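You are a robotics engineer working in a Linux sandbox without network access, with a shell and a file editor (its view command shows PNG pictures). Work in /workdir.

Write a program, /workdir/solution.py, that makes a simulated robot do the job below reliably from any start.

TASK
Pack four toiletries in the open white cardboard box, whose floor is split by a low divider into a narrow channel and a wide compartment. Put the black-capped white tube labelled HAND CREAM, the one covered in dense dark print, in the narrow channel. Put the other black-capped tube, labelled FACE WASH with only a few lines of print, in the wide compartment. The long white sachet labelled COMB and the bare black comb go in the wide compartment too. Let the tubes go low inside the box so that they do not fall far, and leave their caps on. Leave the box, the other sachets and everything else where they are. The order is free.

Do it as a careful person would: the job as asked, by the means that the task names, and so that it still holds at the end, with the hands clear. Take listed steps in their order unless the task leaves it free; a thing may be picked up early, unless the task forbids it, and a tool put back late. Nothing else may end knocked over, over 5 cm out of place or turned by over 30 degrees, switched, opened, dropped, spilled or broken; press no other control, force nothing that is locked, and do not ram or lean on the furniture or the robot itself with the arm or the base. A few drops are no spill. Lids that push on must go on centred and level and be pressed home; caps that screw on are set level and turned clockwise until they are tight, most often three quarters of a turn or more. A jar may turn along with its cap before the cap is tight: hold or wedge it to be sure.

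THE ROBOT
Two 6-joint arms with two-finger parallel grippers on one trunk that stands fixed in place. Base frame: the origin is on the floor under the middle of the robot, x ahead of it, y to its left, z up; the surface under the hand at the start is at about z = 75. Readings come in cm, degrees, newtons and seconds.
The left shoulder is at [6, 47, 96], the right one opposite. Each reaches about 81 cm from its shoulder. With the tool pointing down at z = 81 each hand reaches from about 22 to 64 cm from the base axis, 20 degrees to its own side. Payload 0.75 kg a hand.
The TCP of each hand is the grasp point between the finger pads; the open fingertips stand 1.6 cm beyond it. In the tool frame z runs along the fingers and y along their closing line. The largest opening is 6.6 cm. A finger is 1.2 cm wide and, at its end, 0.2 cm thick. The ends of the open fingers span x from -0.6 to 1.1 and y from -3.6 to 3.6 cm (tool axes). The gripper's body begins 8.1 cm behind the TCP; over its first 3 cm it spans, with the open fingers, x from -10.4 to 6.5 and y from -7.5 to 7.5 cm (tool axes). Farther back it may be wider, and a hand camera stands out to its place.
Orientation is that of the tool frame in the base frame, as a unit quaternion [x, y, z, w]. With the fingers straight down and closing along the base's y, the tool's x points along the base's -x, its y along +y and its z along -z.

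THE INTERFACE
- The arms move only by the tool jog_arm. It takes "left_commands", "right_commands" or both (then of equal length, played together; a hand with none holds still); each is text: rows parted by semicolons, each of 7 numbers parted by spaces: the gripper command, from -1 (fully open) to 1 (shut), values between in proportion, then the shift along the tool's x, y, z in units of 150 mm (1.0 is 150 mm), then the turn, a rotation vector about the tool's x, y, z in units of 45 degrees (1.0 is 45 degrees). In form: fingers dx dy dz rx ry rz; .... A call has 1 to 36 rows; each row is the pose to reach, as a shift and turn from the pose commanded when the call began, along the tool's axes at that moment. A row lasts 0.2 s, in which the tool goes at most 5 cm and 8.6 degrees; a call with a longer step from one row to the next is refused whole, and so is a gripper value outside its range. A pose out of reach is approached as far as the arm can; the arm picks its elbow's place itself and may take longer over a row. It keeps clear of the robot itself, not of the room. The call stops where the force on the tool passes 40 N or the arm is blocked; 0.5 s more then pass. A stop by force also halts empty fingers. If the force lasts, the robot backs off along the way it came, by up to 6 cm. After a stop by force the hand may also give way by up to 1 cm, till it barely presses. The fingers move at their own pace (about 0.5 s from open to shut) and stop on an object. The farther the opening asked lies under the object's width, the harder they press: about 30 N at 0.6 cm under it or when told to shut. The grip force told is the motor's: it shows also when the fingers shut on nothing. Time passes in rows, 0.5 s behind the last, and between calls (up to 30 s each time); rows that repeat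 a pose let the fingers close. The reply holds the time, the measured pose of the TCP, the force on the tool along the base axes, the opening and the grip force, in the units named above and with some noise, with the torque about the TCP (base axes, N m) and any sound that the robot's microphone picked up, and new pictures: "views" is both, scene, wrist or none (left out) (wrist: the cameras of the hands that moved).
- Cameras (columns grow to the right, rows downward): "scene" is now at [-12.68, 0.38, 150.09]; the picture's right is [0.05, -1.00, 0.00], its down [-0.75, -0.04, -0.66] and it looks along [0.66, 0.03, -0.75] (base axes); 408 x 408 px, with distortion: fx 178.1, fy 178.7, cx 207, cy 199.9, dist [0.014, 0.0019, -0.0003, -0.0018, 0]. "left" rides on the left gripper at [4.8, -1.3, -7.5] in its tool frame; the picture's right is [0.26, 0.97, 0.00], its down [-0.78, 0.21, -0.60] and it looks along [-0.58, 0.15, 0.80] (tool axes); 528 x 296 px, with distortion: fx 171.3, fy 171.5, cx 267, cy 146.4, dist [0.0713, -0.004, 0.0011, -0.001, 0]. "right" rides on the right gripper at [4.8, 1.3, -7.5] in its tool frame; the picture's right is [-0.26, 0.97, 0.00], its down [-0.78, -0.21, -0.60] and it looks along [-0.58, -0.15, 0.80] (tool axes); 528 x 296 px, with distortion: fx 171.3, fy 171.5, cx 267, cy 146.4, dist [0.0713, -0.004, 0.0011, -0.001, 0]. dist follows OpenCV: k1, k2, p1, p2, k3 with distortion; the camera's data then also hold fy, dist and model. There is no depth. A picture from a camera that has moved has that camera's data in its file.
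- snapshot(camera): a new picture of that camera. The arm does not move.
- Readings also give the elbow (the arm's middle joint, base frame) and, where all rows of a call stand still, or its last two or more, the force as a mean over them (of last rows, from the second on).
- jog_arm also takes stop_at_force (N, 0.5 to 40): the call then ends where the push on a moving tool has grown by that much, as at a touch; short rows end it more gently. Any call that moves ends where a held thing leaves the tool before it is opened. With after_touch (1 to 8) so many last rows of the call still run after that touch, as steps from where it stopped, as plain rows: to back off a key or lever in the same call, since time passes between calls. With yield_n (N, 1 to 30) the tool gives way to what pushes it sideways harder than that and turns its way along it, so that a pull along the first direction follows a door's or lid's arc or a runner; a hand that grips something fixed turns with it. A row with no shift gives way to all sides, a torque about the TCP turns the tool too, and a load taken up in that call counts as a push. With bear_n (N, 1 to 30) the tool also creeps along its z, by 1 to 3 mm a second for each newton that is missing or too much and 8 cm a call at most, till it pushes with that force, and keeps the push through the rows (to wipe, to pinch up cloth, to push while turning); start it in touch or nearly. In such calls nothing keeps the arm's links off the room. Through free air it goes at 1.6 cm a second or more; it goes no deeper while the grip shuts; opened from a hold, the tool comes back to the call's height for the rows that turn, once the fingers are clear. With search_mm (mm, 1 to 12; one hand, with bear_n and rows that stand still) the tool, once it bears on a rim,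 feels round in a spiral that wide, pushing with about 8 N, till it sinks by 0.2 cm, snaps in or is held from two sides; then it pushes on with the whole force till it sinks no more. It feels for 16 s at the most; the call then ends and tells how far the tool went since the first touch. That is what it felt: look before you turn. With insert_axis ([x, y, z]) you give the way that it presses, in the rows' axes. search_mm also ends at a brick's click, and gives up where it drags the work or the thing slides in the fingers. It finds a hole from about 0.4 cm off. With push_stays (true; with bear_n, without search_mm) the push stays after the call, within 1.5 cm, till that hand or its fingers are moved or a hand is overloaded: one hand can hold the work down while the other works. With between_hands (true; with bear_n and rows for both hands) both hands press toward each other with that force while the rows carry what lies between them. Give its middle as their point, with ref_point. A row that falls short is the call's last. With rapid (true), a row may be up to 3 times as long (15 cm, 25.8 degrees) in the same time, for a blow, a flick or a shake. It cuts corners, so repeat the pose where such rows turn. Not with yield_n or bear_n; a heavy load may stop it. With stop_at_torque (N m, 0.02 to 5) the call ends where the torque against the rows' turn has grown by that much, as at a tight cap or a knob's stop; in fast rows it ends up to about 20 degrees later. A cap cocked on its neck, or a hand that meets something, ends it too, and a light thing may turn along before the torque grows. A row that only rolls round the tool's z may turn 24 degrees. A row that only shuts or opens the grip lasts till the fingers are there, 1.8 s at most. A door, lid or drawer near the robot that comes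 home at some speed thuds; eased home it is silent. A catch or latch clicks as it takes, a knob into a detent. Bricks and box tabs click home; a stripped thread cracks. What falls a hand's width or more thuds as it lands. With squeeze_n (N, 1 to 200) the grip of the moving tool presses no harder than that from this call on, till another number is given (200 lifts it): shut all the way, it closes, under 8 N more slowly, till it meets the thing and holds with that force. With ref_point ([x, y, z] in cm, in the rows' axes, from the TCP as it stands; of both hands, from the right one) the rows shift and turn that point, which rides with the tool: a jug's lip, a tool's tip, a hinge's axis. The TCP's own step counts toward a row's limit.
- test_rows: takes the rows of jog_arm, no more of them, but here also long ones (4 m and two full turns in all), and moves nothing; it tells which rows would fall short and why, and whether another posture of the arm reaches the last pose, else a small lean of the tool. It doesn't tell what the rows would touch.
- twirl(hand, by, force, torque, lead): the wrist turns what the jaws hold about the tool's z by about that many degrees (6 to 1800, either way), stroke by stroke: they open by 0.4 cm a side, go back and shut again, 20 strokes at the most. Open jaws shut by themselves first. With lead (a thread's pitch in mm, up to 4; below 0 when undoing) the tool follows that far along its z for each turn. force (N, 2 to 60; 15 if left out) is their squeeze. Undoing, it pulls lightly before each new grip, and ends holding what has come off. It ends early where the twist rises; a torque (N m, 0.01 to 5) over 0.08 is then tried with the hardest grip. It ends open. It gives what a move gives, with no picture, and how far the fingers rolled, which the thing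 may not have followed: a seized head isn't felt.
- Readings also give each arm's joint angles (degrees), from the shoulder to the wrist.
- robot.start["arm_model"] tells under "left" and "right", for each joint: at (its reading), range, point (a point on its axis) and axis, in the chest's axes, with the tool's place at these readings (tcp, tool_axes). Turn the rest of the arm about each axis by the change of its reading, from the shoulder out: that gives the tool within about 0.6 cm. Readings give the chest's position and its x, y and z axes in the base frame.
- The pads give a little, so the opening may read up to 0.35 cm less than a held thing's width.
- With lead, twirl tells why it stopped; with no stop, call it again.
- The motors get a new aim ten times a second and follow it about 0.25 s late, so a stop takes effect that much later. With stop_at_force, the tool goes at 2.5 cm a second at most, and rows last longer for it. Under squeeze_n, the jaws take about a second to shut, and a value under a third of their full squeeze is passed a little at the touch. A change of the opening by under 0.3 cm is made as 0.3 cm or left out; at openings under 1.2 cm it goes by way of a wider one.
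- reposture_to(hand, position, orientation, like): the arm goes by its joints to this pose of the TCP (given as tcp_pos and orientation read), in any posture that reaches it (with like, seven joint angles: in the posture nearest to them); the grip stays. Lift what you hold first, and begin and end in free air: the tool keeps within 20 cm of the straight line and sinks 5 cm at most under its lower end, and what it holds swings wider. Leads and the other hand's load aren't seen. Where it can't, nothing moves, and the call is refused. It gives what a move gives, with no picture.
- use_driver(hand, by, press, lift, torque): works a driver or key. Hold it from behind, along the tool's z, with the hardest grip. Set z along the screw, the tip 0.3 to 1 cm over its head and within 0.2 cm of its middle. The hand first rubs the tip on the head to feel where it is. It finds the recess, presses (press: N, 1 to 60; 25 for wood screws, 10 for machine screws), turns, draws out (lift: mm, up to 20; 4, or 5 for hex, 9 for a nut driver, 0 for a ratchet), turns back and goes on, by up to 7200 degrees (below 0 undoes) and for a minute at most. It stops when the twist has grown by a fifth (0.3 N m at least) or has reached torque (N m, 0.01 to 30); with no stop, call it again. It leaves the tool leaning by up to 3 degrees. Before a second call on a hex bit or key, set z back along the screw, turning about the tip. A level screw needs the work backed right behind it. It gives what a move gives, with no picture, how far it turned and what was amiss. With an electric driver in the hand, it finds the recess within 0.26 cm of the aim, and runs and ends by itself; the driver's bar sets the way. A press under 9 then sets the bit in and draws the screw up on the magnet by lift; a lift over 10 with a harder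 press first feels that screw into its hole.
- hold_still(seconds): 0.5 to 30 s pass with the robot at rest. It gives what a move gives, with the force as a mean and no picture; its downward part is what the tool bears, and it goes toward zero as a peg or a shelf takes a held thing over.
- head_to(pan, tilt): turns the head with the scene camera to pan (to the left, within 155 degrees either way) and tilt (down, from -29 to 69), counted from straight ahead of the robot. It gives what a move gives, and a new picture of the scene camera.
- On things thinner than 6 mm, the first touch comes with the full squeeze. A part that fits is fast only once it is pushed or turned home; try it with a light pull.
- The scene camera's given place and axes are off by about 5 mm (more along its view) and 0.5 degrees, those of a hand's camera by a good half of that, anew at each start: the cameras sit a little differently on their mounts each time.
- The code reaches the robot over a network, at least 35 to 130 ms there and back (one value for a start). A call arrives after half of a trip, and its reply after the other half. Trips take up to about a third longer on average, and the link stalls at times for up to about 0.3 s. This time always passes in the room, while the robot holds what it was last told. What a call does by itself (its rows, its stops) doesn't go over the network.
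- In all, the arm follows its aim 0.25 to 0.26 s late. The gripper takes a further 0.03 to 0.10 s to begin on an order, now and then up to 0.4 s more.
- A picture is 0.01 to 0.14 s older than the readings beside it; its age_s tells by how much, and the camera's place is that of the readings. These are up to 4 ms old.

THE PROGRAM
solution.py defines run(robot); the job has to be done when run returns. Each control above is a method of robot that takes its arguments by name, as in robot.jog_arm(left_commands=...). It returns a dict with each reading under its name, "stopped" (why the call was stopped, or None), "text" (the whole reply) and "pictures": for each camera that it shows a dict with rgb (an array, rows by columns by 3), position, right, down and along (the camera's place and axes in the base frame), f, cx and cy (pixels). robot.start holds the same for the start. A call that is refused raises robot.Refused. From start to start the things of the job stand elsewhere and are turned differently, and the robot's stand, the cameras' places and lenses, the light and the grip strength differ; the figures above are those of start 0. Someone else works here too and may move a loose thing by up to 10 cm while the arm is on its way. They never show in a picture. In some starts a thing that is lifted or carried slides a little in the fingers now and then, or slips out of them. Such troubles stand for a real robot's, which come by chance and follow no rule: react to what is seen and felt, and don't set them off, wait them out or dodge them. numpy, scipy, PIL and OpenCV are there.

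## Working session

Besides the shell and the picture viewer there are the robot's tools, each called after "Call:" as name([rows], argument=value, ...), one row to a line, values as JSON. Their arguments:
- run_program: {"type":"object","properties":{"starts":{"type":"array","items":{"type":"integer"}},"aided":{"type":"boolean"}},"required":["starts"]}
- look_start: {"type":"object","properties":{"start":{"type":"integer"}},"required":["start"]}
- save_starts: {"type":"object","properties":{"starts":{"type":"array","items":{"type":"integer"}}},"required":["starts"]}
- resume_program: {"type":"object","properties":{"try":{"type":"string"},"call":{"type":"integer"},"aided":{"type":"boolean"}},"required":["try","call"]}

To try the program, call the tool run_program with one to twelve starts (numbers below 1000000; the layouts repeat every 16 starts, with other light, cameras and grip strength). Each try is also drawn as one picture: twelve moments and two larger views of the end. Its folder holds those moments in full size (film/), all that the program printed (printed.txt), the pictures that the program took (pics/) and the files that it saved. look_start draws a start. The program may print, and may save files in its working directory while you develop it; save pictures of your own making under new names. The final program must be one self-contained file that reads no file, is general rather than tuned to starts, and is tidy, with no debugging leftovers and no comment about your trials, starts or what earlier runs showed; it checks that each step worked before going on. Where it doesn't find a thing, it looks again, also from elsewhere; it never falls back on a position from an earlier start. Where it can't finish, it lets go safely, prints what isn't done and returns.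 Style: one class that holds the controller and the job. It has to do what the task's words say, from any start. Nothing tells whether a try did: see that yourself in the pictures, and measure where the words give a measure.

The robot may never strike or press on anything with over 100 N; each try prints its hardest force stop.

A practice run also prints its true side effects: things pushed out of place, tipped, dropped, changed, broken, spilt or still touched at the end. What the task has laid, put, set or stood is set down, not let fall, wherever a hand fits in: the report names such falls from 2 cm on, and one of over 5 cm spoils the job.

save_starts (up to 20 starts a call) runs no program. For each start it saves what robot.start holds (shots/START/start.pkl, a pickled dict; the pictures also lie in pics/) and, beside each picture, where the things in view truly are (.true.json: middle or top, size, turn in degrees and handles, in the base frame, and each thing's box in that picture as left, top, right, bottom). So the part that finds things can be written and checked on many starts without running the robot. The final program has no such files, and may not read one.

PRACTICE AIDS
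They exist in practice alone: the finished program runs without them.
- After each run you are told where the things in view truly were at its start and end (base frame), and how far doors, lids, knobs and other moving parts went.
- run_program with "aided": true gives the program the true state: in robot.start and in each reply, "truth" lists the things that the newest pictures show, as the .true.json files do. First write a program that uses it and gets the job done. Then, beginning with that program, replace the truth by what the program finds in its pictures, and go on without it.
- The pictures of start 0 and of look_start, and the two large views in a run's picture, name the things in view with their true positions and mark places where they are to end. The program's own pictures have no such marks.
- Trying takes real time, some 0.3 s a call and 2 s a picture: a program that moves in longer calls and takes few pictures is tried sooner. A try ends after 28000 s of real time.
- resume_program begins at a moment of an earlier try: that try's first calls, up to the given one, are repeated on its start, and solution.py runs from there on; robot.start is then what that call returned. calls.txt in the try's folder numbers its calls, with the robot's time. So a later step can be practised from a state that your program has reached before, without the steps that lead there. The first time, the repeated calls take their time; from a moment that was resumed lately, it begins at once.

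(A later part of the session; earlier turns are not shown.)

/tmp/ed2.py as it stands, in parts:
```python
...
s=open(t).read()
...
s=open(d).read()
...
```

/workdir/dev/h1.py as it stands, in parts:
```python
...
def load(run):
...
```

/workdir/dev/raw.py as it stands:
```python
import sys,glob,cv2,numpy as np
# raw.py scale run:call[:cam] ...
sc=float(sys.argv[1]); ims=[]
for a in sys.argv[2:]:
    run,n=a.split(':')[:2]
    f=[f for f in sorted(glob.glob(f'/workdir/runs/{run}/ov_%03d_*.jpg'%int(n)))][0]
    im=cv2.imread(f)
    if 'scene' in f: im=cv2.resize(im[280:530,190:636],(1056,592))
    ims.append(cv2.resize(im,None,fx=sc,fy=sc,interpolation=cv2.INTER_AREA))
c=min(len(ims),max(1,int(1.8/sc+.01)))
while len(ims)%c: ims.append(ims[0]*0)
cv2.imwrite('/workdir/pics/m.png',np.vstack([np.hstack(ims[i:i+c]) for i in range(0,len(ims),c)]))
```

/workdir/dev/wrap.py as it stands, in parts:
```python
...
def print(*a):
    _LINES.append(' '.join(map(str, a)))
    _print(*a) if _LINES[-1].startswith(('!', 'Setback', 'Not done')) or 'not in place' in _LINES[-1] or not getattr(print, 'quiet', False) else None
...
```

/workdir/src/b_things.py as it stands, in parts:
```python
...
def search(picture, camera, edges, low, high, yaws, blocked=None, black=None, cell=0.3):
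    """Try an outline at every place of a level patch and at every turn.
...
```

```bash
cd /workdir && for r in 72 78 59; do echo == $r; grep -v "fit\|sightings" runs/031_start$r/notes.txt | cut -c1-190 | sed -n 3,30p; done
```

```text
== 72
hand cream left 2.57 [3.4 3.8 0. ] [ -2.2  10.1   1.  -22.   20.7   0. ]
  [14] settle 1 calls, goal [30.5 25.2 80.7] miss [ 0.04 -0.04  0.28 -0.46 -0.3   0.01] F [2.9, -3.7, 7.5] gap 5.4 0.1
  [16] settle 1 calls, goal [30.5 25.1 78.2] miss [ 0.05 -0.01  0.1  -0.16 -0.01  0.01] F [3.3, -2.2, 6.7] gap 5.4 0.0
down [ 0.01 -0.04  0.   -0.26 -0.03 -0.07]
gap 3.12 3.6263414634146343 [ 0.02  0.1  -0.01  0.08 -0.04  0.06]
hand cream cost 2.3 [ -2.5  10.1   1.  -22.   20.5   0. ]
FAULT slide hand cream at 22 [30.2 24.9 89.7]
  [26] STOP stopped in row 11 (left hand): the held thing left the tool; the commanded pose is now the measured one [37.7, 38.0, 0.0, 55.9, -29.6, 81.3, 46.6] 
Setback: the hand cream slipped out.
hand cream left 3.48 [3.1 4.9 0. ] [ -2.4  10.1  -0.  -22.9  19.6   0. ]
  [34] settle 1 calls, goal [35.5 32.1 80.7] miss [ 0.17  0.08  0.13  0.14 -0.17 -0.06] F [4.2, -3.2, 6.6] gap 5.4 0.0
  [36] settle 1 calls, goal [35.5 32.1 78.2] miss [ 0.01  0.06  0.14 -0.12 -0.09 -0.1 ] F [4.7, -0.1, 6.3] gap 5.4 0.2
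down [ 0.06  0.03 -0.03 -0.2  -0.31  0.17]
gap 3.12 3.5789554821831633 [-0.3  -0.45 -0.07 -0.65 -0.12 -0.43]
hand cream cost 3.21 [ -2.4  10.1   1.  -23.1  19.5   0. ]
hand cream cost 3.14 [ -2.4  10.1   1.  -23.1  19.6   0. ]
  [43] settle 0 calls, goal [64.4 19.  95.4] miss [ 0.    0.45  1.89  0.07 -0.01 -0.07] F [4.2, -2.4, 6.7] gap 3.08 25.2
hand cream cost 3.11 [ -2.4  10.1   1.  -23.1  19.6   0. ]
  [46] settle 1 calls, goal [66.2 17.9 81.9] miss [ 0.11  0.    0.4   0.52 -0.03 -0.35] F [-13.4, 8.7, 6.1] gap 3.04 25.1
down [ 0.18 -0.02  0.4  -0.11 -0.57 -0.36]
sachet left 1.68 [-0.1 28.1  0. ] [  1.4  -0.2  -0.2  -1.4 -10.1   0.1]
  [55] settle 1 calls, goal [31.8  4.1 80.8] miss [ 0.08  0.    0.36 -0.33 -0.29 -0.16] F [2.9, -2.9, 5.3] gap 3.56 0.0
  [57] settle 1 calls, goal [31.8  4.2 78.3] miss [ 0.05  0.05  0.12 -0.16 -0.38  0.1 ] F [2.7, -2.1, 5.2] gap 3.56 0.1
down [ 0.09  0.07  0.26 -0.1  -0.55  0.18]
gap 0.2 5.44 [ 0.39  0.16  0.25  0.15 -0.86  0.67]
sachet cost 1.38 [ 0.5  0.  -0.   0.5 -5.3  0.1]
sachet cost 1.37 [ 0.5  0.1 -0.1  0.5 -5.   0.1]
  [64] settle 0 calls, goal [61.5 10.  92.3] miss [-0.44  0.28  1.48  0.21  0.49 -0.17] F [-19.9, 12.7, -1.2] gap 0.16 24.6
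== 78
hand cream left 2.58 [3.4 6.5 0. ] [ -1.7  10.1   1.  -21.9  20.7   0. ]
  [14] settle 1 calls, goal [35.6 30.  80.7] miss [-0.04 -0.07  0.18 -0.19 -0.47  0.21] F [2.8, -1.3, 7.6] gap 5.4 0.0
  [16] settle 1 calls, goal [35.6 30.1 78.2] miss [-0.12  0.07 -0.06 -0.04  0.33  0.04] F [0.6, -1.2, 6.9] gap 5.4 0.0
down [-0.04  0.1  -0.08 -0.04  0.33  0.16]
gap 3.09 3.6263414634146343 [ 0.08  0.27 -0.05 -0.04 -0.02  0.05]
hand cream cost 2.3 [ -2.3  10.1   1.  -21.9  20.6   0. ]
FAULT slide hand cream at 22 [35.5 30.3 89.7]
slide 0.15 -0.15 -0.87 [  0.1  -0.6 -69.9   5.7]
hand cream cost 12.09 [ -3.6   9.9  -1.  -60.   20.    0. ]
Setback: the hand cream does not sit well in the fingers.
  [28] settle 1 calls, goal [35.5 30.9 79.7] miss [-0.11  0.09 -0.41  0.12  0.53  0.14] F [6.0, -2.2, 2.8] gap 3.14 27.9
hand cream left 2.57 [3.4 4.7 0. ] [ -2.6  10.1   1.  -22.   20.6   0. ]
  [38] settle 1 calls, goal [35.  30.6 80.7] miss [ 0.07  0.04  0.02  0.09 -0.08  0.45] F [2.5, -2.7, 6.0] gap 5.4 0.0
  [40] settle 1 calls, goal [35.  30.5 78.2] miss [-0.12  0.06  0.53  0.08  0.07  0.12] F [4.1, -1.3, 5.5] gap 5.4 0.2
down [-0.09  0.17 -0.08 -0.47 -0.01  0.24]
gap 3.14 3.625898734220009 [-0.1   0.52 -0.14  0.12 -0.05 -0.09]
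hand cream cost 2.3 [ -2.7  10.1   1.  -21.9  20.5   0. ]
hand cream cost 2.3 [ -2.7  10.1   1.  -21.9  20.5   0. ]
  [48] settle 1 calls, goal [60.2 25.5 95.3] miss [-0.22 -0.06  1.37 -0.29 -0.07 -0.42] F [-21.6, 13.9, -4.4] gap 3.11 25.4
hand cream cost 2.3 [ -2.8  10.1   1.  -21.9  20.5   0. ]
  [52] settle 2 calls, goal [61.7 24.6 81.8] miss [ 0.07  0.15 -0.18  0.02  0.27  0.06] F [5.3, -1.7, 3.7] gap 3.08 25.4
down [ 0.09  0.16 -0.05  0.08 -0.29 -0.14]
sachet left 0.63 [-0.2 25.7  1. ] [  0.4  -0.2 180.    0.9   0.    0. ]
  [61] settle 1 calls, goal [37.2  8.6 80.8] miss [-0.04  0.05  0.11 -0.19 -0.15  0.1 ] F [1.0, 0.1, 5.8] gap 3.58 0.2
  [63] settle 1 calls, goal [37.2  8.8 78.3] miss [-0.06  0.02  0.05  0.17 -0.13 -0.17] F [-0.9, 0.8, 5.3] gap 3.58 0.1
down [-0.03 -0.31  0.17 -0.53 -0.37  0.56]
gap 0.31 5.44 [ 0.05 -0.34  0.15 -0.46 -0.87  0.18]
sachet cost 0.47 [  0.4  -0.3 180.    1.   -0.    0. ]
== 59
hand cream left 2.57 [3.4 4.6 0. ] [ -2.4  10.1   1.  -21.9  20.5   0. ]
  [14] settle 1 calls, goal [30.6 24.9 80.7] miss [ 0.03  0.09  0.19 -0.11 -0.29  0.11] F [2.5, -1.0, 7.3] gap 5.41 0.0
  [16] settle 1 calls, goal [30.6 24.9 78.2] miss [-0.01  0.01 -0.17  0.13 -0.12 -0.08] F [-0.2, -0.1, 4.9] gap 5.41 0.0
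down [ 0.01 -0.01 -0.02  0.07 -0.18 -0.03]
gap 3.14 3.625953303892704 [ 0.06  0.03 -0.03 -0.16 -0.19  0.08]
hand cream cost 2.3 [ -2.9  10.1   1.  -21.9  20.5   0. ]
FAULT slide hand cream at 22 [30.6 24.8 90.6]
slide 0.06 -0.06 -0.81 [ -0.   -0.7 -73.5   5.5]
hand cream cost 9.48 [ -3.6   9.9  -1.  -60.   30.6   0. ]
Setback: the hand cream does not sit well in the fingers.
  [28] STOP stopped in row 3 (left hand): the held thing left the tool; the commanded pose is now the measured one [39.7, 30.3, 0.0, 54.9, -34.6, 86.3, 40.8] 
sachet left 0.57 [-0.3 21.2  1. ] [ -0.2  -0.3 180.    0.6  -0.    0. ]
  [48] settle 1 calls, goal [32.1  3.2 80.8] miss [-0.   -0.02  0.08 -0.12 -0.27  0.27] F [0.2, -1.1, 4.6] gap 3.56 0.1
  [50] settle 1 calls, goal [32.1  3.3 78.3] miss [ 0.13  0.04  0.02 -0.06 -0.04 -0.07] F [-0.1, -0.6, 5.5] gap 3.56 0.1
down [ 0.29 -0.37  0.2  -0.98 -0.64  0.59]
gap 0.17 5.44 [ 0.15 -0.46  0.18 -1.06 -0.81  0.13]
sachet cost 0.47 [ -0.2  -0.3 180.    1.   -0.    0. ]
sachet cost 0.47 [ -0.2  -0.2 180.    0.9  -0.    0. ]
  [57] settle 0 calls, goal [54.7 11.1 92.1] miss [ 0.03  0.4   2.3  -0.33 -0.45  0.54] F [-9.5, 8.2, 1.3] gap 0.17 24.6
sachet cost 0.47 [ -0.2  -0.2 180.    0.9  -0.    0. ]
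  [60] settle 1 calls, goal [56.2  9.8 78.6] miss [-0.11 -0.15 -0.18  0.07  0.16 -0.26] F [-17.7, 14.9, 4.5] gap 0.17 24.6
down [ 0.07 -0.24  1.02 -0.27 -0.06 -0.31]
comb left 13.25 [  7.5 -41.9   0. ] [  1.3  -4.4 179.5 -25.5  -0.1   0. ]
relay right left 1.2196700854067033 0.31942497029012024 [-5.5 -2.2  1. ] [27.96802483  9.95741073] 102.00446742829632
  [74] settle 1 calls, goal [39.3 -9.5 80.6] miss [ 0.26  0.36  0.17  0.36 -0.17  0.44] F [-11.4, -11.9, 2.8] gap 3.99 0.1
  [76] settle 1 calls, goal [39.3 -9.4 78.1] miss [ 0.14  0.02  0.08  0.36 -0.23  0.  ] F [2.2, 1.9, 5.5] gap 3.99 0.1
down [ 0.03 -0.05 -0.08  0.29 -0.3  -0.13]
gap 2.11 2.2 [-0.02 -0.04 -0.08  0.13 -0.14  0.04]
```

View /workdir/runs/031_start72/film.png

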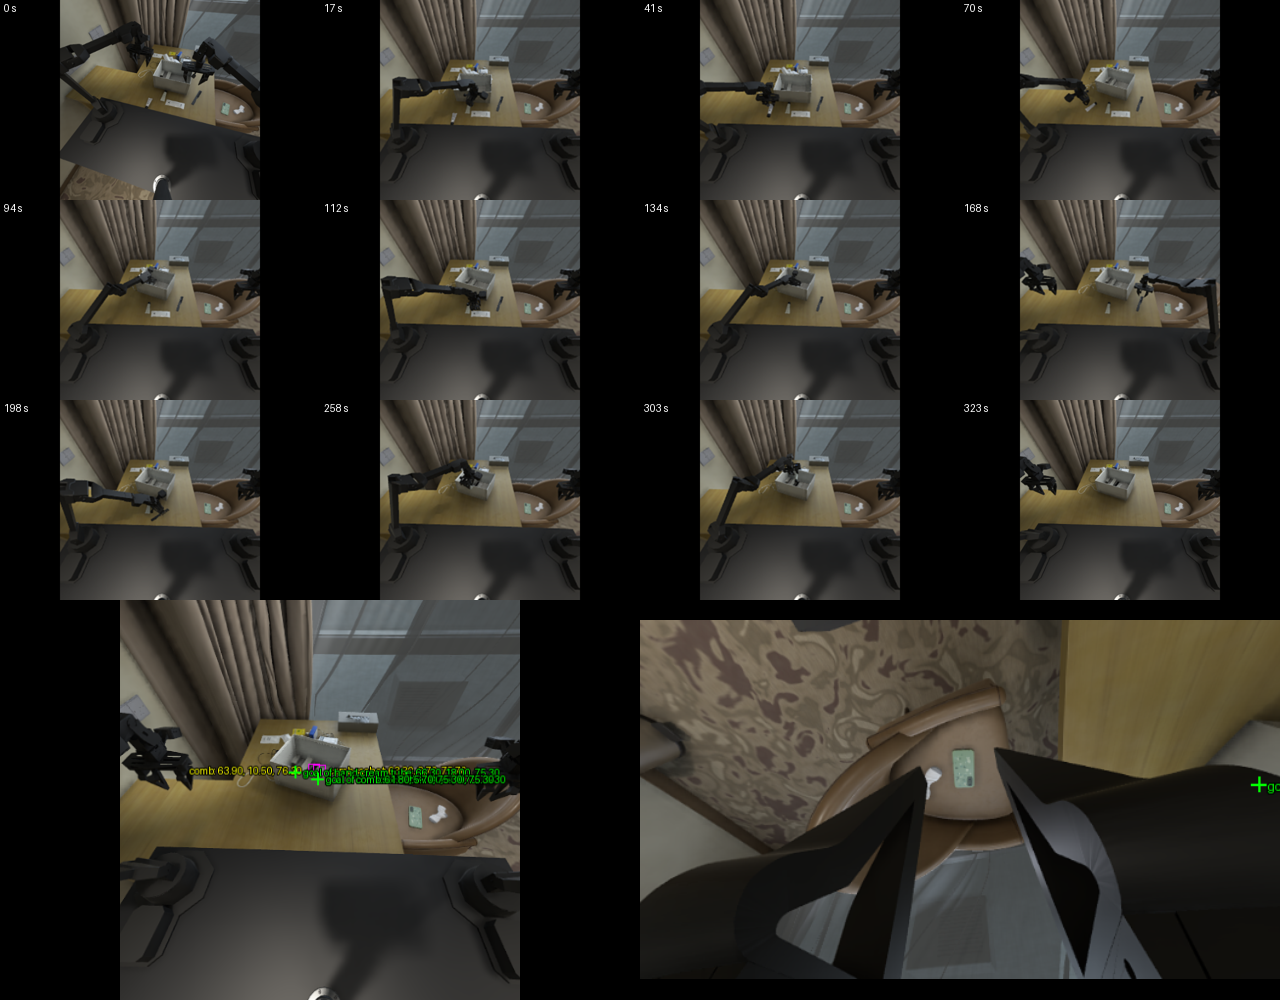

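```bash
cd /workdir && grep -n "FAULT\|slide\|Setback\|cost\|STOP\|face wash left\|face wash right" runs/031_start70/notes.txt | cut -c1-220 | sed -n 1,32p; echo; grep -v "sightings" runs/031_start85/notes.txt | cut -c1-200 | sed -n '/^sachet left/,+34p' | head -50
```

```text
1:faults {'face wash': 'slide', 'hand cream': 'slide'}
26:  [24] STOP stopped in row 1 (left hand): the force on the tool passed its limit at 40 N (the readings are from after the stop); the commanded pose is now the measured one [60.4, 32.7, 0.0, 103.1, -1.7, 48.1, -119.7] 
37:hand cream cost 2.92 [ -2.2  10.1  -0.8 -24.   34.9   0. ]
38:FAULT slide hand cream at 48 [27.2  3.2 95.8]
39:  [51] STOP stopped in row 1 (right hand): the held thing left the tool; the commanded pose is now the measured one [67.0, 35.7, 0.0, 56.2, 0.5, 82.1, 1.8] 
40:Setback: row 1 steps farther than a row can; nothing moved.
64:hand cream cost 2.91 [ -2.   10.1  -0.2 -23.8  32.9   0. ]
66:hand cream cost 2.93 [ -2.   10.1  -0.2 -23.8  32.9   0. ]
69:hand cream cost 2.96 [ -2.   10.1  -0.2 -23.8  32.9   0. ]
83:sachet cost 0.46 [-0.6 -6.   0.  -0.1  0.   0.1]
85:sachet cost 0.46 [-0.6 -6.  -0.  -0.3 -0.   0.1]
88:sachet cost 0.46 [-0.6 -6.1 -0.   0.2  0.   0.1]
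107:comb cost 0.94 [  0.4   2.2 180.   -3.  -19.1   0. ]
110:comb cost 1.12 [  0.1   2.2 180.   -3.7 -20.4   0. ]
114:comb cost 0.97 [  0.4   2.2 180.   -3.2 -18.6   0. ]
122:face wash right 0.64 [ 1.7 21.2  1. ] [  0.3  -2.5 216.7  -4.8   3.1   0. ]
130:face wash cost 0.39 [  0.9  -2.5 223.4  -4.3   5.4   0. ]
131:FAULT slide face wash at 153 [49.  -8.9 97. ]
132:slide -0.01 -0.02 -0.53 [  1.    1.  -85.7  -3.6]
134:face wash cost 4.63 [ -4.5  -1.2 140.3  30.2 -21.8   0. ]
135:Setback: the face wash does not sit well in the fingers.
136:  [160] STOP stopped in row 5 (right hand): the held thing left the tool; the commanded pose is now the measured one [49.7, 38.7, 0.0, 100.7, 87.3, 17.3, 72.8] 
196:Setback: the face wash is nowhere to be seen.
240:Setback: the face wash is nowhere to be seen.
290:Setback: the face wash is nowhere to be seen.
349:Setback: the face wash is nowhere to be seen.
399:Setback: the face wash is nowhere to be seen.
452:Setback: the face wash is nowhere to be seen.
511:Setback: the face wash is nowhere to be seen.
569:Setback: the face wash is nowhere to be seen.
628:Setback: the face wash is nowhere to be seen.
681:Setback: the face wash is nowhere to be seen.

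sachet left 1.86 [ 0.3 24.5  1. ] [  0.8  -0.3 180.    1.8  21.3   0. ]
  [40] fit left sachet sup 0.78 n 78 at [37.38 -1.08 75.45] 90.0 moved 0.31 0.4 err [ 0.38  0.92 -0.05] tilt 0 
  [41] settle 1 calls, goal [37.4 -0.5 80.8] miss [ 0.1  -0.12  0.35 -0.35 -0.61 -0.04] F [2.8, -3.4, 5.3] gap 3.71 0.0
  [42] fit left sachet sup 0.79 n 72 at [37.4  -0.88 75.45] 89.9 moved 0.23 0.1 err [ 0.4   1.12 -0.05] tilt 0 
  [43] settle 1 calls, goal [37.4 -0.3 78.3] miss [ 0.08 -0.01  0.19  0.12 -0.28  0.13] F [3.1, -4.2, 6.0] gap 3.71 0.1
down [ 0.44  0.09  0.13 -0.43 -0.63  0.26]
gap 0.17 5.44 [ 0.41  0.04  0.13 -0.43 -0.63  0.26]
sachet cost 1.72 [  0.9  -0.3 180.    2.   20.2   0. ]
  [50] fit left box sup 0.87 n 89 at [61.54  5.77 82.5 ] -2.1 moved 0.19 0.6 err [0.24 0.87 0.  ] tilt 0 
sachet cost 1.72 [  0.8  -0.3 180.    2.   20.    0. ]
  [50] settle 0 calls, goal [60.5  7.  92.8] miss [-0.24  0.54  2.19  0.15 -0.29  0.58] F [-13.0, 10.4, 1.1] gap 0.17 30.2
  [52] fit left box sup 0.80 n 76 at [61.57  5.73 82.5 ] -2.1 moved 0.09 0.2 err [0.27 0.83 0.  ] tilt 0 
sachet cost 1.74 [  0.8  -0.3 180.    1.9  20.4   0. ]
  [53] settle 1 calls, goal [61.8  6.1 79.3] miss [ 0.    0.11 -0.29  0.22  0.1  -0.07] F [-24.5, 16.8, 4.9] gap 0.17 30.9
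down [-0.1   0.09  0.51  0.08  0.24 -0.05]
  [57] fit left box sup 0.63 n 110 at [61.57  5.74 82.5 ] -2.2 moved 0.04 0.2 err [0.27 0.84 0.  ] tilt 0 
  [57] fit left sachet sup 0.42 n 59 at [63.96  6.43 75.92] 169.6 moved 2.29 8.8 err [ 1.56  0.23 -0.18] tilt None 
  [59] fit left box sup 0.81 n 221 at [61.53  5.76 82.5 ] -2.2 moved 0.18 0.1 err [0.23 0.86 0.  ] tilt 0 
  [59] fit left sachet sup 0.44 n 96 at [62.6   6.36 75.64] 173.3 moved 1.29 4.9 err [ 0.2   0.16 -0.46] tilt None 
Setback: the sachet is not where it was laid.
  [61] fit scene box sup 0.73 n 508 at [61.39  5.62 82.5 ] -2.5 moved 0.43 0.6  
  [61] fit scene box sup 0.64 n 510 at [61.39  5.63 82.5 ] 177.5 moved 0.45 0.6  
  [63] fit left box sup 0.71 n 388 at [61.35  5.7  82.5 ] -2.3 moved 0.20 0.4 err [ 0.05  0.8  -0.  ] tilt 0 
  [65] fit left box sup 0.76 n 298 at [61.39  5.66 82.5 ] -2.2 moved 0.18 0.3 err [ 0.09  0.76 -0.  ] tilt 0 
  [65] fit left sachet sup 0.79 n 96 at [67.16 12.76 77.46] -106.3 moved 0.26 4.7 err [4.76 6.56 1.36] tilt None 
sachet left 186.6 [0.4 9.3 0. ] [ -0.6  -0.6   3.5  -5.2 -29.7   0. ]
relay left left 1.8579494977718347 182.4381346920258 [0.4 5.4 0. ] [28.36499566  5.53975456] 97.72897496516978
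Setback: no hand gets at the sachet.
  [67] fit scene box sup 0.70 n 508 at [61.2   5.53 82.5 ] -2.5 moved 0.64 0.5  
  [67] fit scene box sup 0.59 n 510 at [61.18  5.53 82.5 ] 177.3 moved 0.66 0.4  
  [69] fit left box sup 0.75 n 291 at [61.22  5.52 82.5 ] -2.3 moved 0.13 0.5 err [-0.08  0.62 -0.  ] tilt 0 
  [71] fit left box sup 0.74 n 274 at [61.28  5.54 82.5 ] -2.2 moved 0.10 0.1 err [-0.02  0.64 -0.  ] tilt 0 
  [71] fit left sachet sup 0.71 n 96 at [67.01 12.34 77.44] -106.9 moved 0.29 4.7 err [4.61 6.14 1.34] tilt None 
sachet left 193.37 [0.4 4.7 1. ] [ -0.6  -0.1 180.7   7.9  29.8   0. ]
relay left left 1.8617859672890105 188.92011086568132 [0.4 2.6 1. ] [27.63701679  5.36790376] -90.9383061925576
sachet left 180.07 [-0.1 14.   1. ] [ -0.6  -0.6 180.6   1.5  28.4   0. ]
relay left left 1.857140201394957 177.5995424509348 [-0.1 11.8  1. ] [29.6453749   5.41979688] 100.32743896396582
Setback: no hand gets at the sachet.
  [79] fit left box sup 0.70 n 20 at [61.28  5.38 82.5 ] -2.0 moved 0.50 0.4 err [-0.02  0.48  0.  ] tilt 0 
  [79] fit left comb sup 0.86 n 124 at [ 38.58 -24.19  75.2 ] 36.4 moved 0.87 1.4 err [-0.12  0.51  0.  ] tilt 0 
  [79] fit left comb sup 0.81 n 124 at [ 38.53 -24.09  75.2 ] 34.9 moved 0.94 0.3 err [-0.17  0.61  0.  ] tilt 0 
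  [79] fit left comb sup 0.67 n 124 at [ 38.53 -24.12  75.2 ] -142.8 moved 0.93 2.2 err [-0.17  0.58 -0.  ] tilt 0 
  [79] fit left comb sup 0.69 n 124 at [ 38.61 -24.23  75.2 ] -143.9 moved 0.84 1.0 err [-0.09  0.47 -0.  ] tilt 0 
comb right 11.85 [ 3.9 20.1  0. ] [ -1.1  -2.6  16.  -30.7  20.    0.1]
relay right left 1.653775179456305 0.017381628411103002 [ 0.9 -0.5  0. ] [28.67349135  5.40709646] -83.6435511604531
  [82] fit right box sup 0.76 n 437 at [61.24  5.39 82.5 ] -2.2 moved 3.88 4.8 err [-0.06  0.49  0.  ] tilt 0 
  [84] fit right box sup 0.72 n 337 at [61.17  5.29 82.5 ] -2.2 moved 0.44 0.2 err [-0.13  0.39 -0.  ] tilt 0 
  [86] fit right comb sup 0.95 n 91 at [ 38.79 -24.32  75.21] 35.7 moved 0.57 0.6 err [0.09 0.38 0.01] tilt 0 
  [87] settle 1 calls, goal [ 39.8 -23.6  80.6] miss [-0.2   0.16 -0.14  0.02  0.21 -0.16] F [-2.6, -3.3, 4.1] gap 4.0 0.1
  [88] fit right comb sup 0.85 n 88 at [ 38.84 -24.24  75.21] 35.8 moved 0.16 0.1 err [0.14 0.46 0.01] tilt 0 
```

```bash
cd /workdir && python3 dev/raw.py 0.6 031_start85:52 031_start85:57 031_start85:59 031_start85:63 031_start85:65 031_start85:71; python3 - <<'E'
import pickle
L=pickle.load(open('/workdir/runs/031_start70/log.pkl','rb'))['log']
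for i in list(range(21,27))+list(range(47,55))+list(range(156,162)):
    n,k,r=L[i]; h='right' if i>30 else 'left'; print(i,n,{a:(b if 'comm' not in a else len(b.split(';'))) for a,b in k.items() if a in('views','squeeze_n') or 'comm' in a},r[h+'_finger_gap'],r[h+'_grasp_force'],r[h+'_tcp_pos'],r[h+'_force'],r[h+'_joint angles'],(r['stopped'] or '')[:70])
E
sed -n 49,56p runs/031_start70/calls.txt | cut -c1-200
```

```text
21 jog_arm {'left_commands': 4} 5.39 0.0 [26.54, 11.33, 78.68] [1.5, -3.1, 5.8] [60.7, 30.3, 0.0, 102.3, -1.7, 50.8, -119.2] 
22 jog_arm {'left_commands': 5} 5.42 0.7 [26.52, 11.25, 76.61] [0.1, -2.6, 9.9] [60.7, 32.8, 0.0, 102.7, -1.6, 47.5, -119.7] 
23 jog_arm {'left_commands': 3, 'squeeze_n': 27} 2.94 4.3 [26.51, 11.73, 76.57] [-1.8, 4.4, -0.9] [60.4, 32.7, 0.0, 103.1, -1.7, 48.1, -119.7] stopped in row 1 (left hand): the force on the tool passed its limit a
24 reposture_to {} 3.25 0.0 [26.49, 11.74, 76.57] [0.3, -0.5, -2.6] [60.4, 32.8, 0.0, 103.0, -1.6, 48.1, -119.9] 
25 jog_arm {'left_commands': 3, 'squeeze_n': 27} 2.48 25.3 [26.52, 11.73, 76.57] [-0.4, -0.4, 0.6] [60.4, 32.7, 0.0, 103.0, -1.7, 48.0, -120.0] 
26 jog_arm {'left_commands': 1, 'views': 'wrist'} 2.48 24.9 [26.52, 11.73, 76.57] [-0.2, 0.6, 0.7] [60.4, 32.7, 0.0, 103.0, -1.7, 48.0, -120.0] 
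47 jog_arm {'right_commands': 1, 'views': 'wrist'} 3.08 24.3 [27.81, 4.52, 80.95] [-0.4, -0.4, -10.0] [66.9, 46.8, 0.0, 65.5, 0.7, 61.2, 1.5] 
48 jog_arm {'right_commands': 5} 3.08 25.0 [27.2, 3.2, 95.82] [0.2, 1.8, -7.2] [67.0, 35.7, 0.0, 56.5, 0.4, 81.5, 1.7] 
49 jog_arm {'right_commands': 3, 'squeeze_n': 4.656970616060926} 3.25 0.0 [27.15, 3.16, 96.06] [2.2, 5.0, -5.4] [67.0, 35.7, 0.0, 56.2, 0.5, 82.1, 1.7] 
50 jog_arm {'right_commands': 2, 'squeeze_n': 27} 0.0 25.7 [27.15, 3.16, 96.06] [2.3, 6.2, 2.2] [67.0, 35.7, 0.0, 56.2, 0.5, 82.1, 1.8] stopped in row 1 (right hand): the held thing left the tool; the comma
51 reposture_to {} 0.0 25.3 [27.16, 3.07, 95.93] [7.5, 16.6, 4.1] [67.0, 35.7, 0.0, 56.4, 0.4, 82.1, 1.8] 
52 jog_arm {'right_commands': 17} 0.0 25.8 [26.48, -44.97, 105.27] [10.5, 1.6, 4.5] [5.0, -29.9, 0.0, 119.4, 0.7, 89.5, 7.3] 
53 head_to {} 0.0 26.4 [26.39, -44.97, 105.26] [10.6, 0.1, 5.5] [5.0, -30.1, 0.0, 119.6, 0.7, 89.5, 7.5] 
54 jog_arm {'left_commands': 14} 0.0 25.6 [26.39, -44.98, 105.26] [11.2, 0.6, 5.2] [5.0, -30.1, 0.0, 119.6, 0.7, 89.5, 7.5] 
156 jog_arm {'right_commands': 4} 2.9 24.3 [53.26, -11.12, 94.92] [-12.8, -10.1, -0.4] [38.7, 39.1, 0.0, 53.8, -4.6, 70.2, 1.1] 
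157 jog_arm {'right_commands': 1, 'views': 'wrist'} 2.9 24.5 [53.28, -11.12, 94.8] [-17.8, -13.2, -2.4] [38.7, 39.2, 0.0, 53.8, -4.6, 70.2, 1.1] 
158 jog_arm {'right_commands': 31} 2.87 24.0 [37.09, -0.97, 83.47] [-2.2, -4.4, 13.6] [49.5, 31.9, 0.0, 101.2, 72.1, 19.3, 89.4] 
159 jog_arm {'right_commands': 5} 0.0 9.6 [37.08, -1.06, 78.27] [1.9, 1.1, 0.1] [49.7, 38.7, 0.0, 100.7, 87.3, 17.3, 72.8] stopped in row 5 (right hand): the held thing left the tool; the comma
160 reposture_to {} 0.0 9.2 [37.06, -1.08, 78.25] [0.9, 2.1, -1.3] [49.7, 38.7, 0.0, 100.7, 86.9, 17.3, 72.9] 
161 jog_arm {'right_commands': 6} 0.0 9.5 [37.06, -1.09, 78.25] [0.9, 1.4, -2.2] [49.7, 38.7, 0.0, 100.7, 86.9, 17.3, 72.9] 
49 98.2 s jog_arm
50 99.2 s jog_arm
51 100.0 s reposture_to
52 104.2 s jog_arm
53 105.3 s head_to
54 109.7 s jog_arm
55 110.5 s jog_arm
56 121.8 s jog_arm
```

View /workdir/pics/m.png

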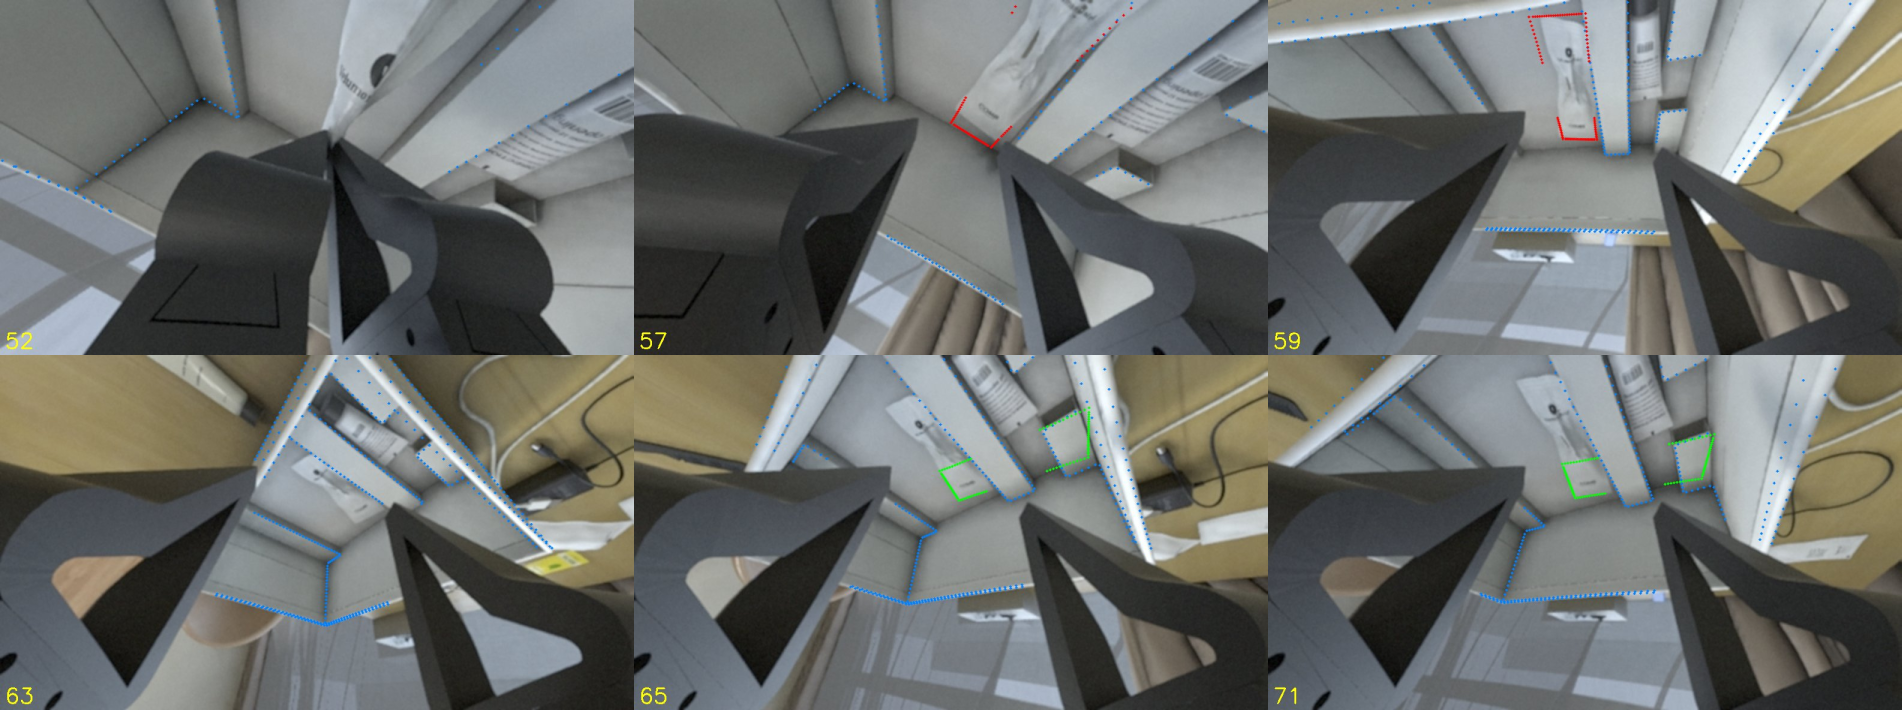

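```bash
cd /workdir && python3 - <<'E'
import glob,re
for f in sorted(glob.glob('runs/02[89]_*/notes.txt')+glob.glob('runs/03*/notes.txt')):
    L=open(f).read().split('\n'); out=[]
    for i,l in enumerate(L):
        if l.startswith('down') and any(x.startswith('sachet cost') for x in L[i-3:i]):
            for x in L[i+1:i+6]:
                if m:=re.search(r'fit \w+ sachet sup ([\d.]+) n (\d+)',x): out.append(m.group(1)+'/'+m.group(2))
    print(f[5:-10],out,end=' | ')
E
python3 dev/raw.py 0.6 031_start70:150 031_start70:157 2>/dev/null || ls runs/031_start70 | grep "ov_1[45]"
```

```text
028_start58 ['0.61/81'] | 028_start59 ['0.51/89'] | 028_start62 ['0.95/82'] | 028_start68 ['0.53/95'] | 028_start69 ['0.50/95', '0.75/138'] | 028_start70 ['0.76/94'] | 028_start71 ['0.38/85', '0.69/138'] | 028_start72 [] | 028_start73 ['0.73/82'] | 028_start74 ['0.64/76'] | 029_start62 ['0.73/43'] | 029_start71 ['0.90/42'] | 029_start72 ['0.90/40'] | 029_start75 ['0.84/44'] | 029_start76 ['0.70/50'] | 029_start77 ['0.94/48'] | 029_start78 ['0.88/41'] | 029_start79 ['0.71/41'] | 029_start82 ['0.73/37'] | 029_start83 ['0.73/48'] | 030_start72 ['0.80/36'] | 030_start78 ['0.58/50'] | 030_start84 ['0.86/37'] | 030_start85 ['0.81/52'] | 030_start86 ['0.71/41'] | 030_start89 ['0.88/48'] | 030_start92 ['0.82/57'] | 030_start99 ['0.71/48'] | 031_start59 ['0.83/41'] | 031_start67 ['0.82/38'] | 031_start70 ['0.75/36'] | 031_start72 ['0.87/46'] | 031_start76 ['0.90/49'] | 031_start78 ['0.81/48'] | 031_start85 ['0.42/59', '0.44/96'] | 031_start89 ['0.81/48'] | 
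```

```bash
cd /workdir && ls runs/031_start70 | grep "ov_1[45]" | tr '\n' ' '; python3 dev/raw.py 0.6 031_start70:148 031_start70:157 2>/dev/null; cp pics/m.png pics/m2.png; cat > dev/sachets.py <<'E'
# crops of the laid sachet, as the hand's camera saw it after letting go
import sys,glob,re,cv2,numpy as np
ims=[]
for f in sorted(sum((glob.glob(f'/workdir/runs/{n}_*/notes.txt') for n in sys.argv[1:]),[])):
    L=open(f).read().split('\n')
    for i,l in enumerate(L):
        if l.startswith('down') and any(x.startswith('sachet cost') for x in L[i-3:i]):
            for x in L[i+1:i+4]:
                if m:=re.search(r'\[(\d+)\] fit (\w+) sachet sup ([\d.]+)',x):
                    im=cv2.imread(f[:-9]+'ov_%03d_%s.jpg'%(int(m.group(1)),m.group(2)))[:330,330:810]; im=cv2.resize(im,(320,220),interpolation=cv2.INTER_AREA)
                    cv2.putText(im,f[14:-10].replace('_start',':')+' '+m.group(3),(4,212),0,.6,(0,255,255),2); ims.append(im); break
while len(ims)%6: ims.append(ims[0]*0)
cv2.imwrite('/workdir/pics/m.png',np.vstack([np.hstack(ims[i:i+6]) for i in range(0,len(ims),6)]))
E
python3 dev/sachets.py 029 030 031
```

```text
ov_140_right.jpg ov_142_right.jpg ov_144_right.jpg ov_150_right.jpg ov_157_right.jpg 
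```

View /workdir/pics/m.png

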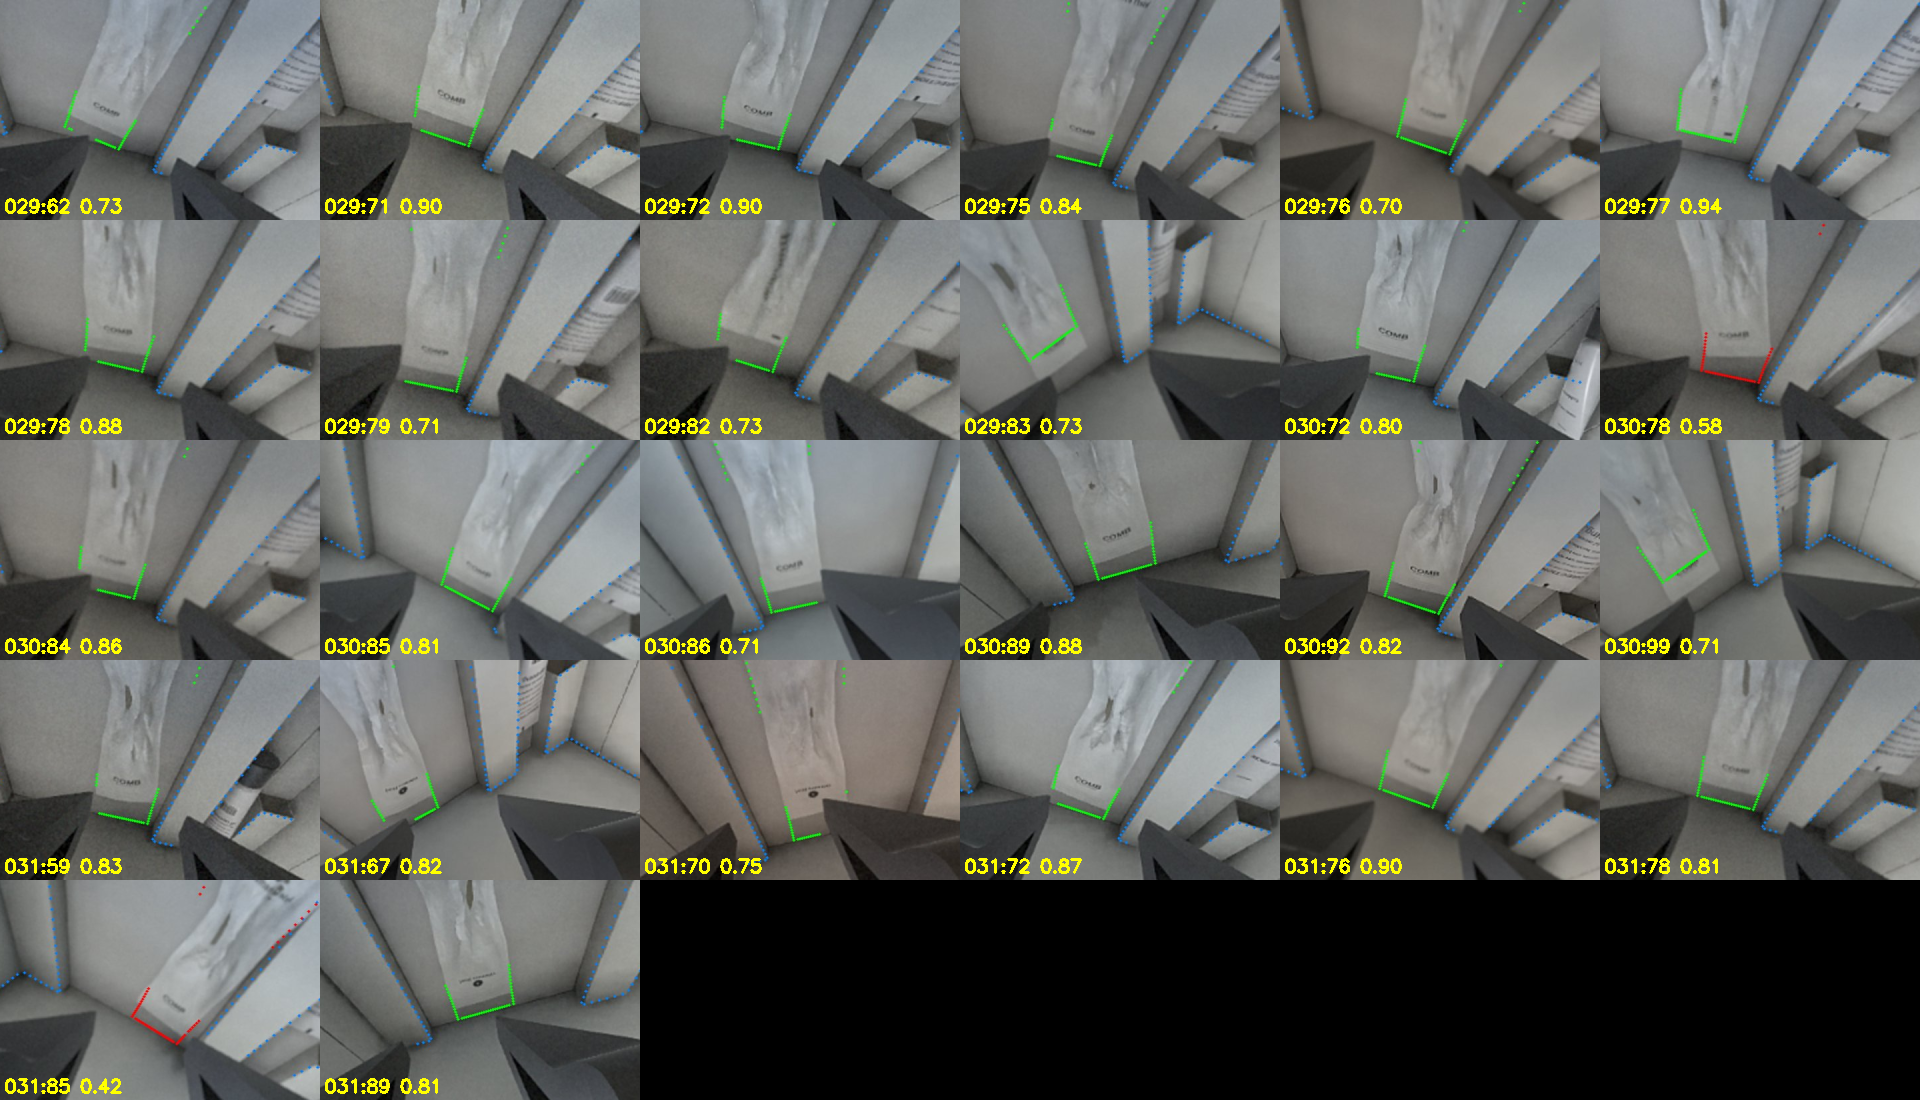

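```bash
cd /workdir && grep -h "^unseen" runs/029*/notes.txt runs/03*/notes.txt | sort | uniq -c; grep -H -A6 "^unseen.*sachet" runs/029*/notes.txt runs/03*/notes.txt | grep sightings | cut -c1-200; echo; grep "sightings.*sachet" runs/031_start85/notes.txt | cut -c1-160 | head -12; echo; grep -h "sightings scene sachet" runs/029*/notes.txt runs/03*/notes.txt | python3 -c "
import sys,ast
r=[ast.literal_eval(l[l.index('['):]) for l in sys.stdin]
print(sorted(round(x[0][0],2) for x in r)); print(sorted(round(x[1][0],2) for x in r)[-10:])"; python3 dev/raw.py 0.6 031_start70:150 031_start70:157
```

```text
      2 unseen ['comb', 'face wash']
      5 unseen ['comb']
      1 unseen ['hand cream', 'comb']
      1 unseen ['sachet']
     26 unseen []
runs/030_start92/notes.txt-sightings scene sachet [[0.37, 71.5, 49.95, 40.0], [0.34, 77.5, 46.65, 85.0], [0.34, 73.0, 45.75, 295.0]]

sightings scene sachet [[0.98, 37.3, -1.47, 90.0], [0.57, 37.6, -5.37, 90.0], [0.52, 38.5, 3.33, 75.0]]
sightings scene sachet [[0.58, 45.1, 9.82, 0.0], [0.41, 70.3, 38.92, 135.0], [0.39, 30.1, -30.38, 185.0]]
sightings left sachet [[0.56, 73.3, 25.8, 0.0], [0.45, 43.9, 16.2, 265.0], [0.38, 46.0, 19.8, 270.0]]
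sightings left sachet [[0.58, 0.3, -14.2, 0.0], [0.55, 6.3, 6.2, 255.0], [0.44, 1.5, 0.8, 170.0]]
sightings left sachet [[0.62, 5.4, 7.1, 255.0], [0.54, 0.3, -12.4, 0.0], [0.48, 0.3, 5.0, 150.0]]
sightings scene sachet [[0.6, 44.8, 9.73, 0.0], [0.42, 70.0, 38.83, 135.0], [0.36, 30.1, -30.47, 185.0]]
sightings left sachet [[0.36, 70.6, 23.22, 230.0], [0.34, 67.6, 33.12, 345.0], [0.34, 64.6, 35.82, 315.0]]
sightings left sachet [[0.7, 2.1, 11.6, 185.0], [0.59, -5.4, 11.9, 180.0], [0.56, 6.3, 6.2, 255.0]]
sightings left sachet [[0.65, 0.9, 11.9, 180.0], [0.64, 5.4, 6.8, 255.0], [0.63, -6.3, 12.2, 175.0]]
sightings scene sachet [[0.58, 44.8, 9.64, 0.0], [0.44, 70.0, 38.74, 135.0], [0.36, 60.7, 43.54, 280.0]]
sightings left sachet [[0.36, 70.6, 23.13, 230.0], [0.34, 64.6, 35.73, 315.0], [0.34, 71.5, 41.73, 245.0]]
sightings left sachet [[0.69, 2.1, 11.6, 185.0], [0.57, -5.4, 11.9, 180.0], [0.55, 6.3, 6.2, 255.0]]

[0.37, 0.42, 0.44, 0.45, 0.45, 0.58, 0.58, 0.6, 0.96, 0.97, 0.97, 0.97, 0.97, 0.97, 0.97, 0.97, 0.98, 0.98, 0.98, 0.98, 0.98, 0.98, 0.98, 0.98, 0.98, 0.98, 0.98, 0.98, 0.98, 0.98, 0.98, 0.98, 0.98, 0.98, 0.98, 0.98, 0.98, 0.98, 0.99]
[0.57, 0.58, 0.58, 0.58, 0.58, 0.58, 0.59, 0.6, 0.62, 0.63]
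```

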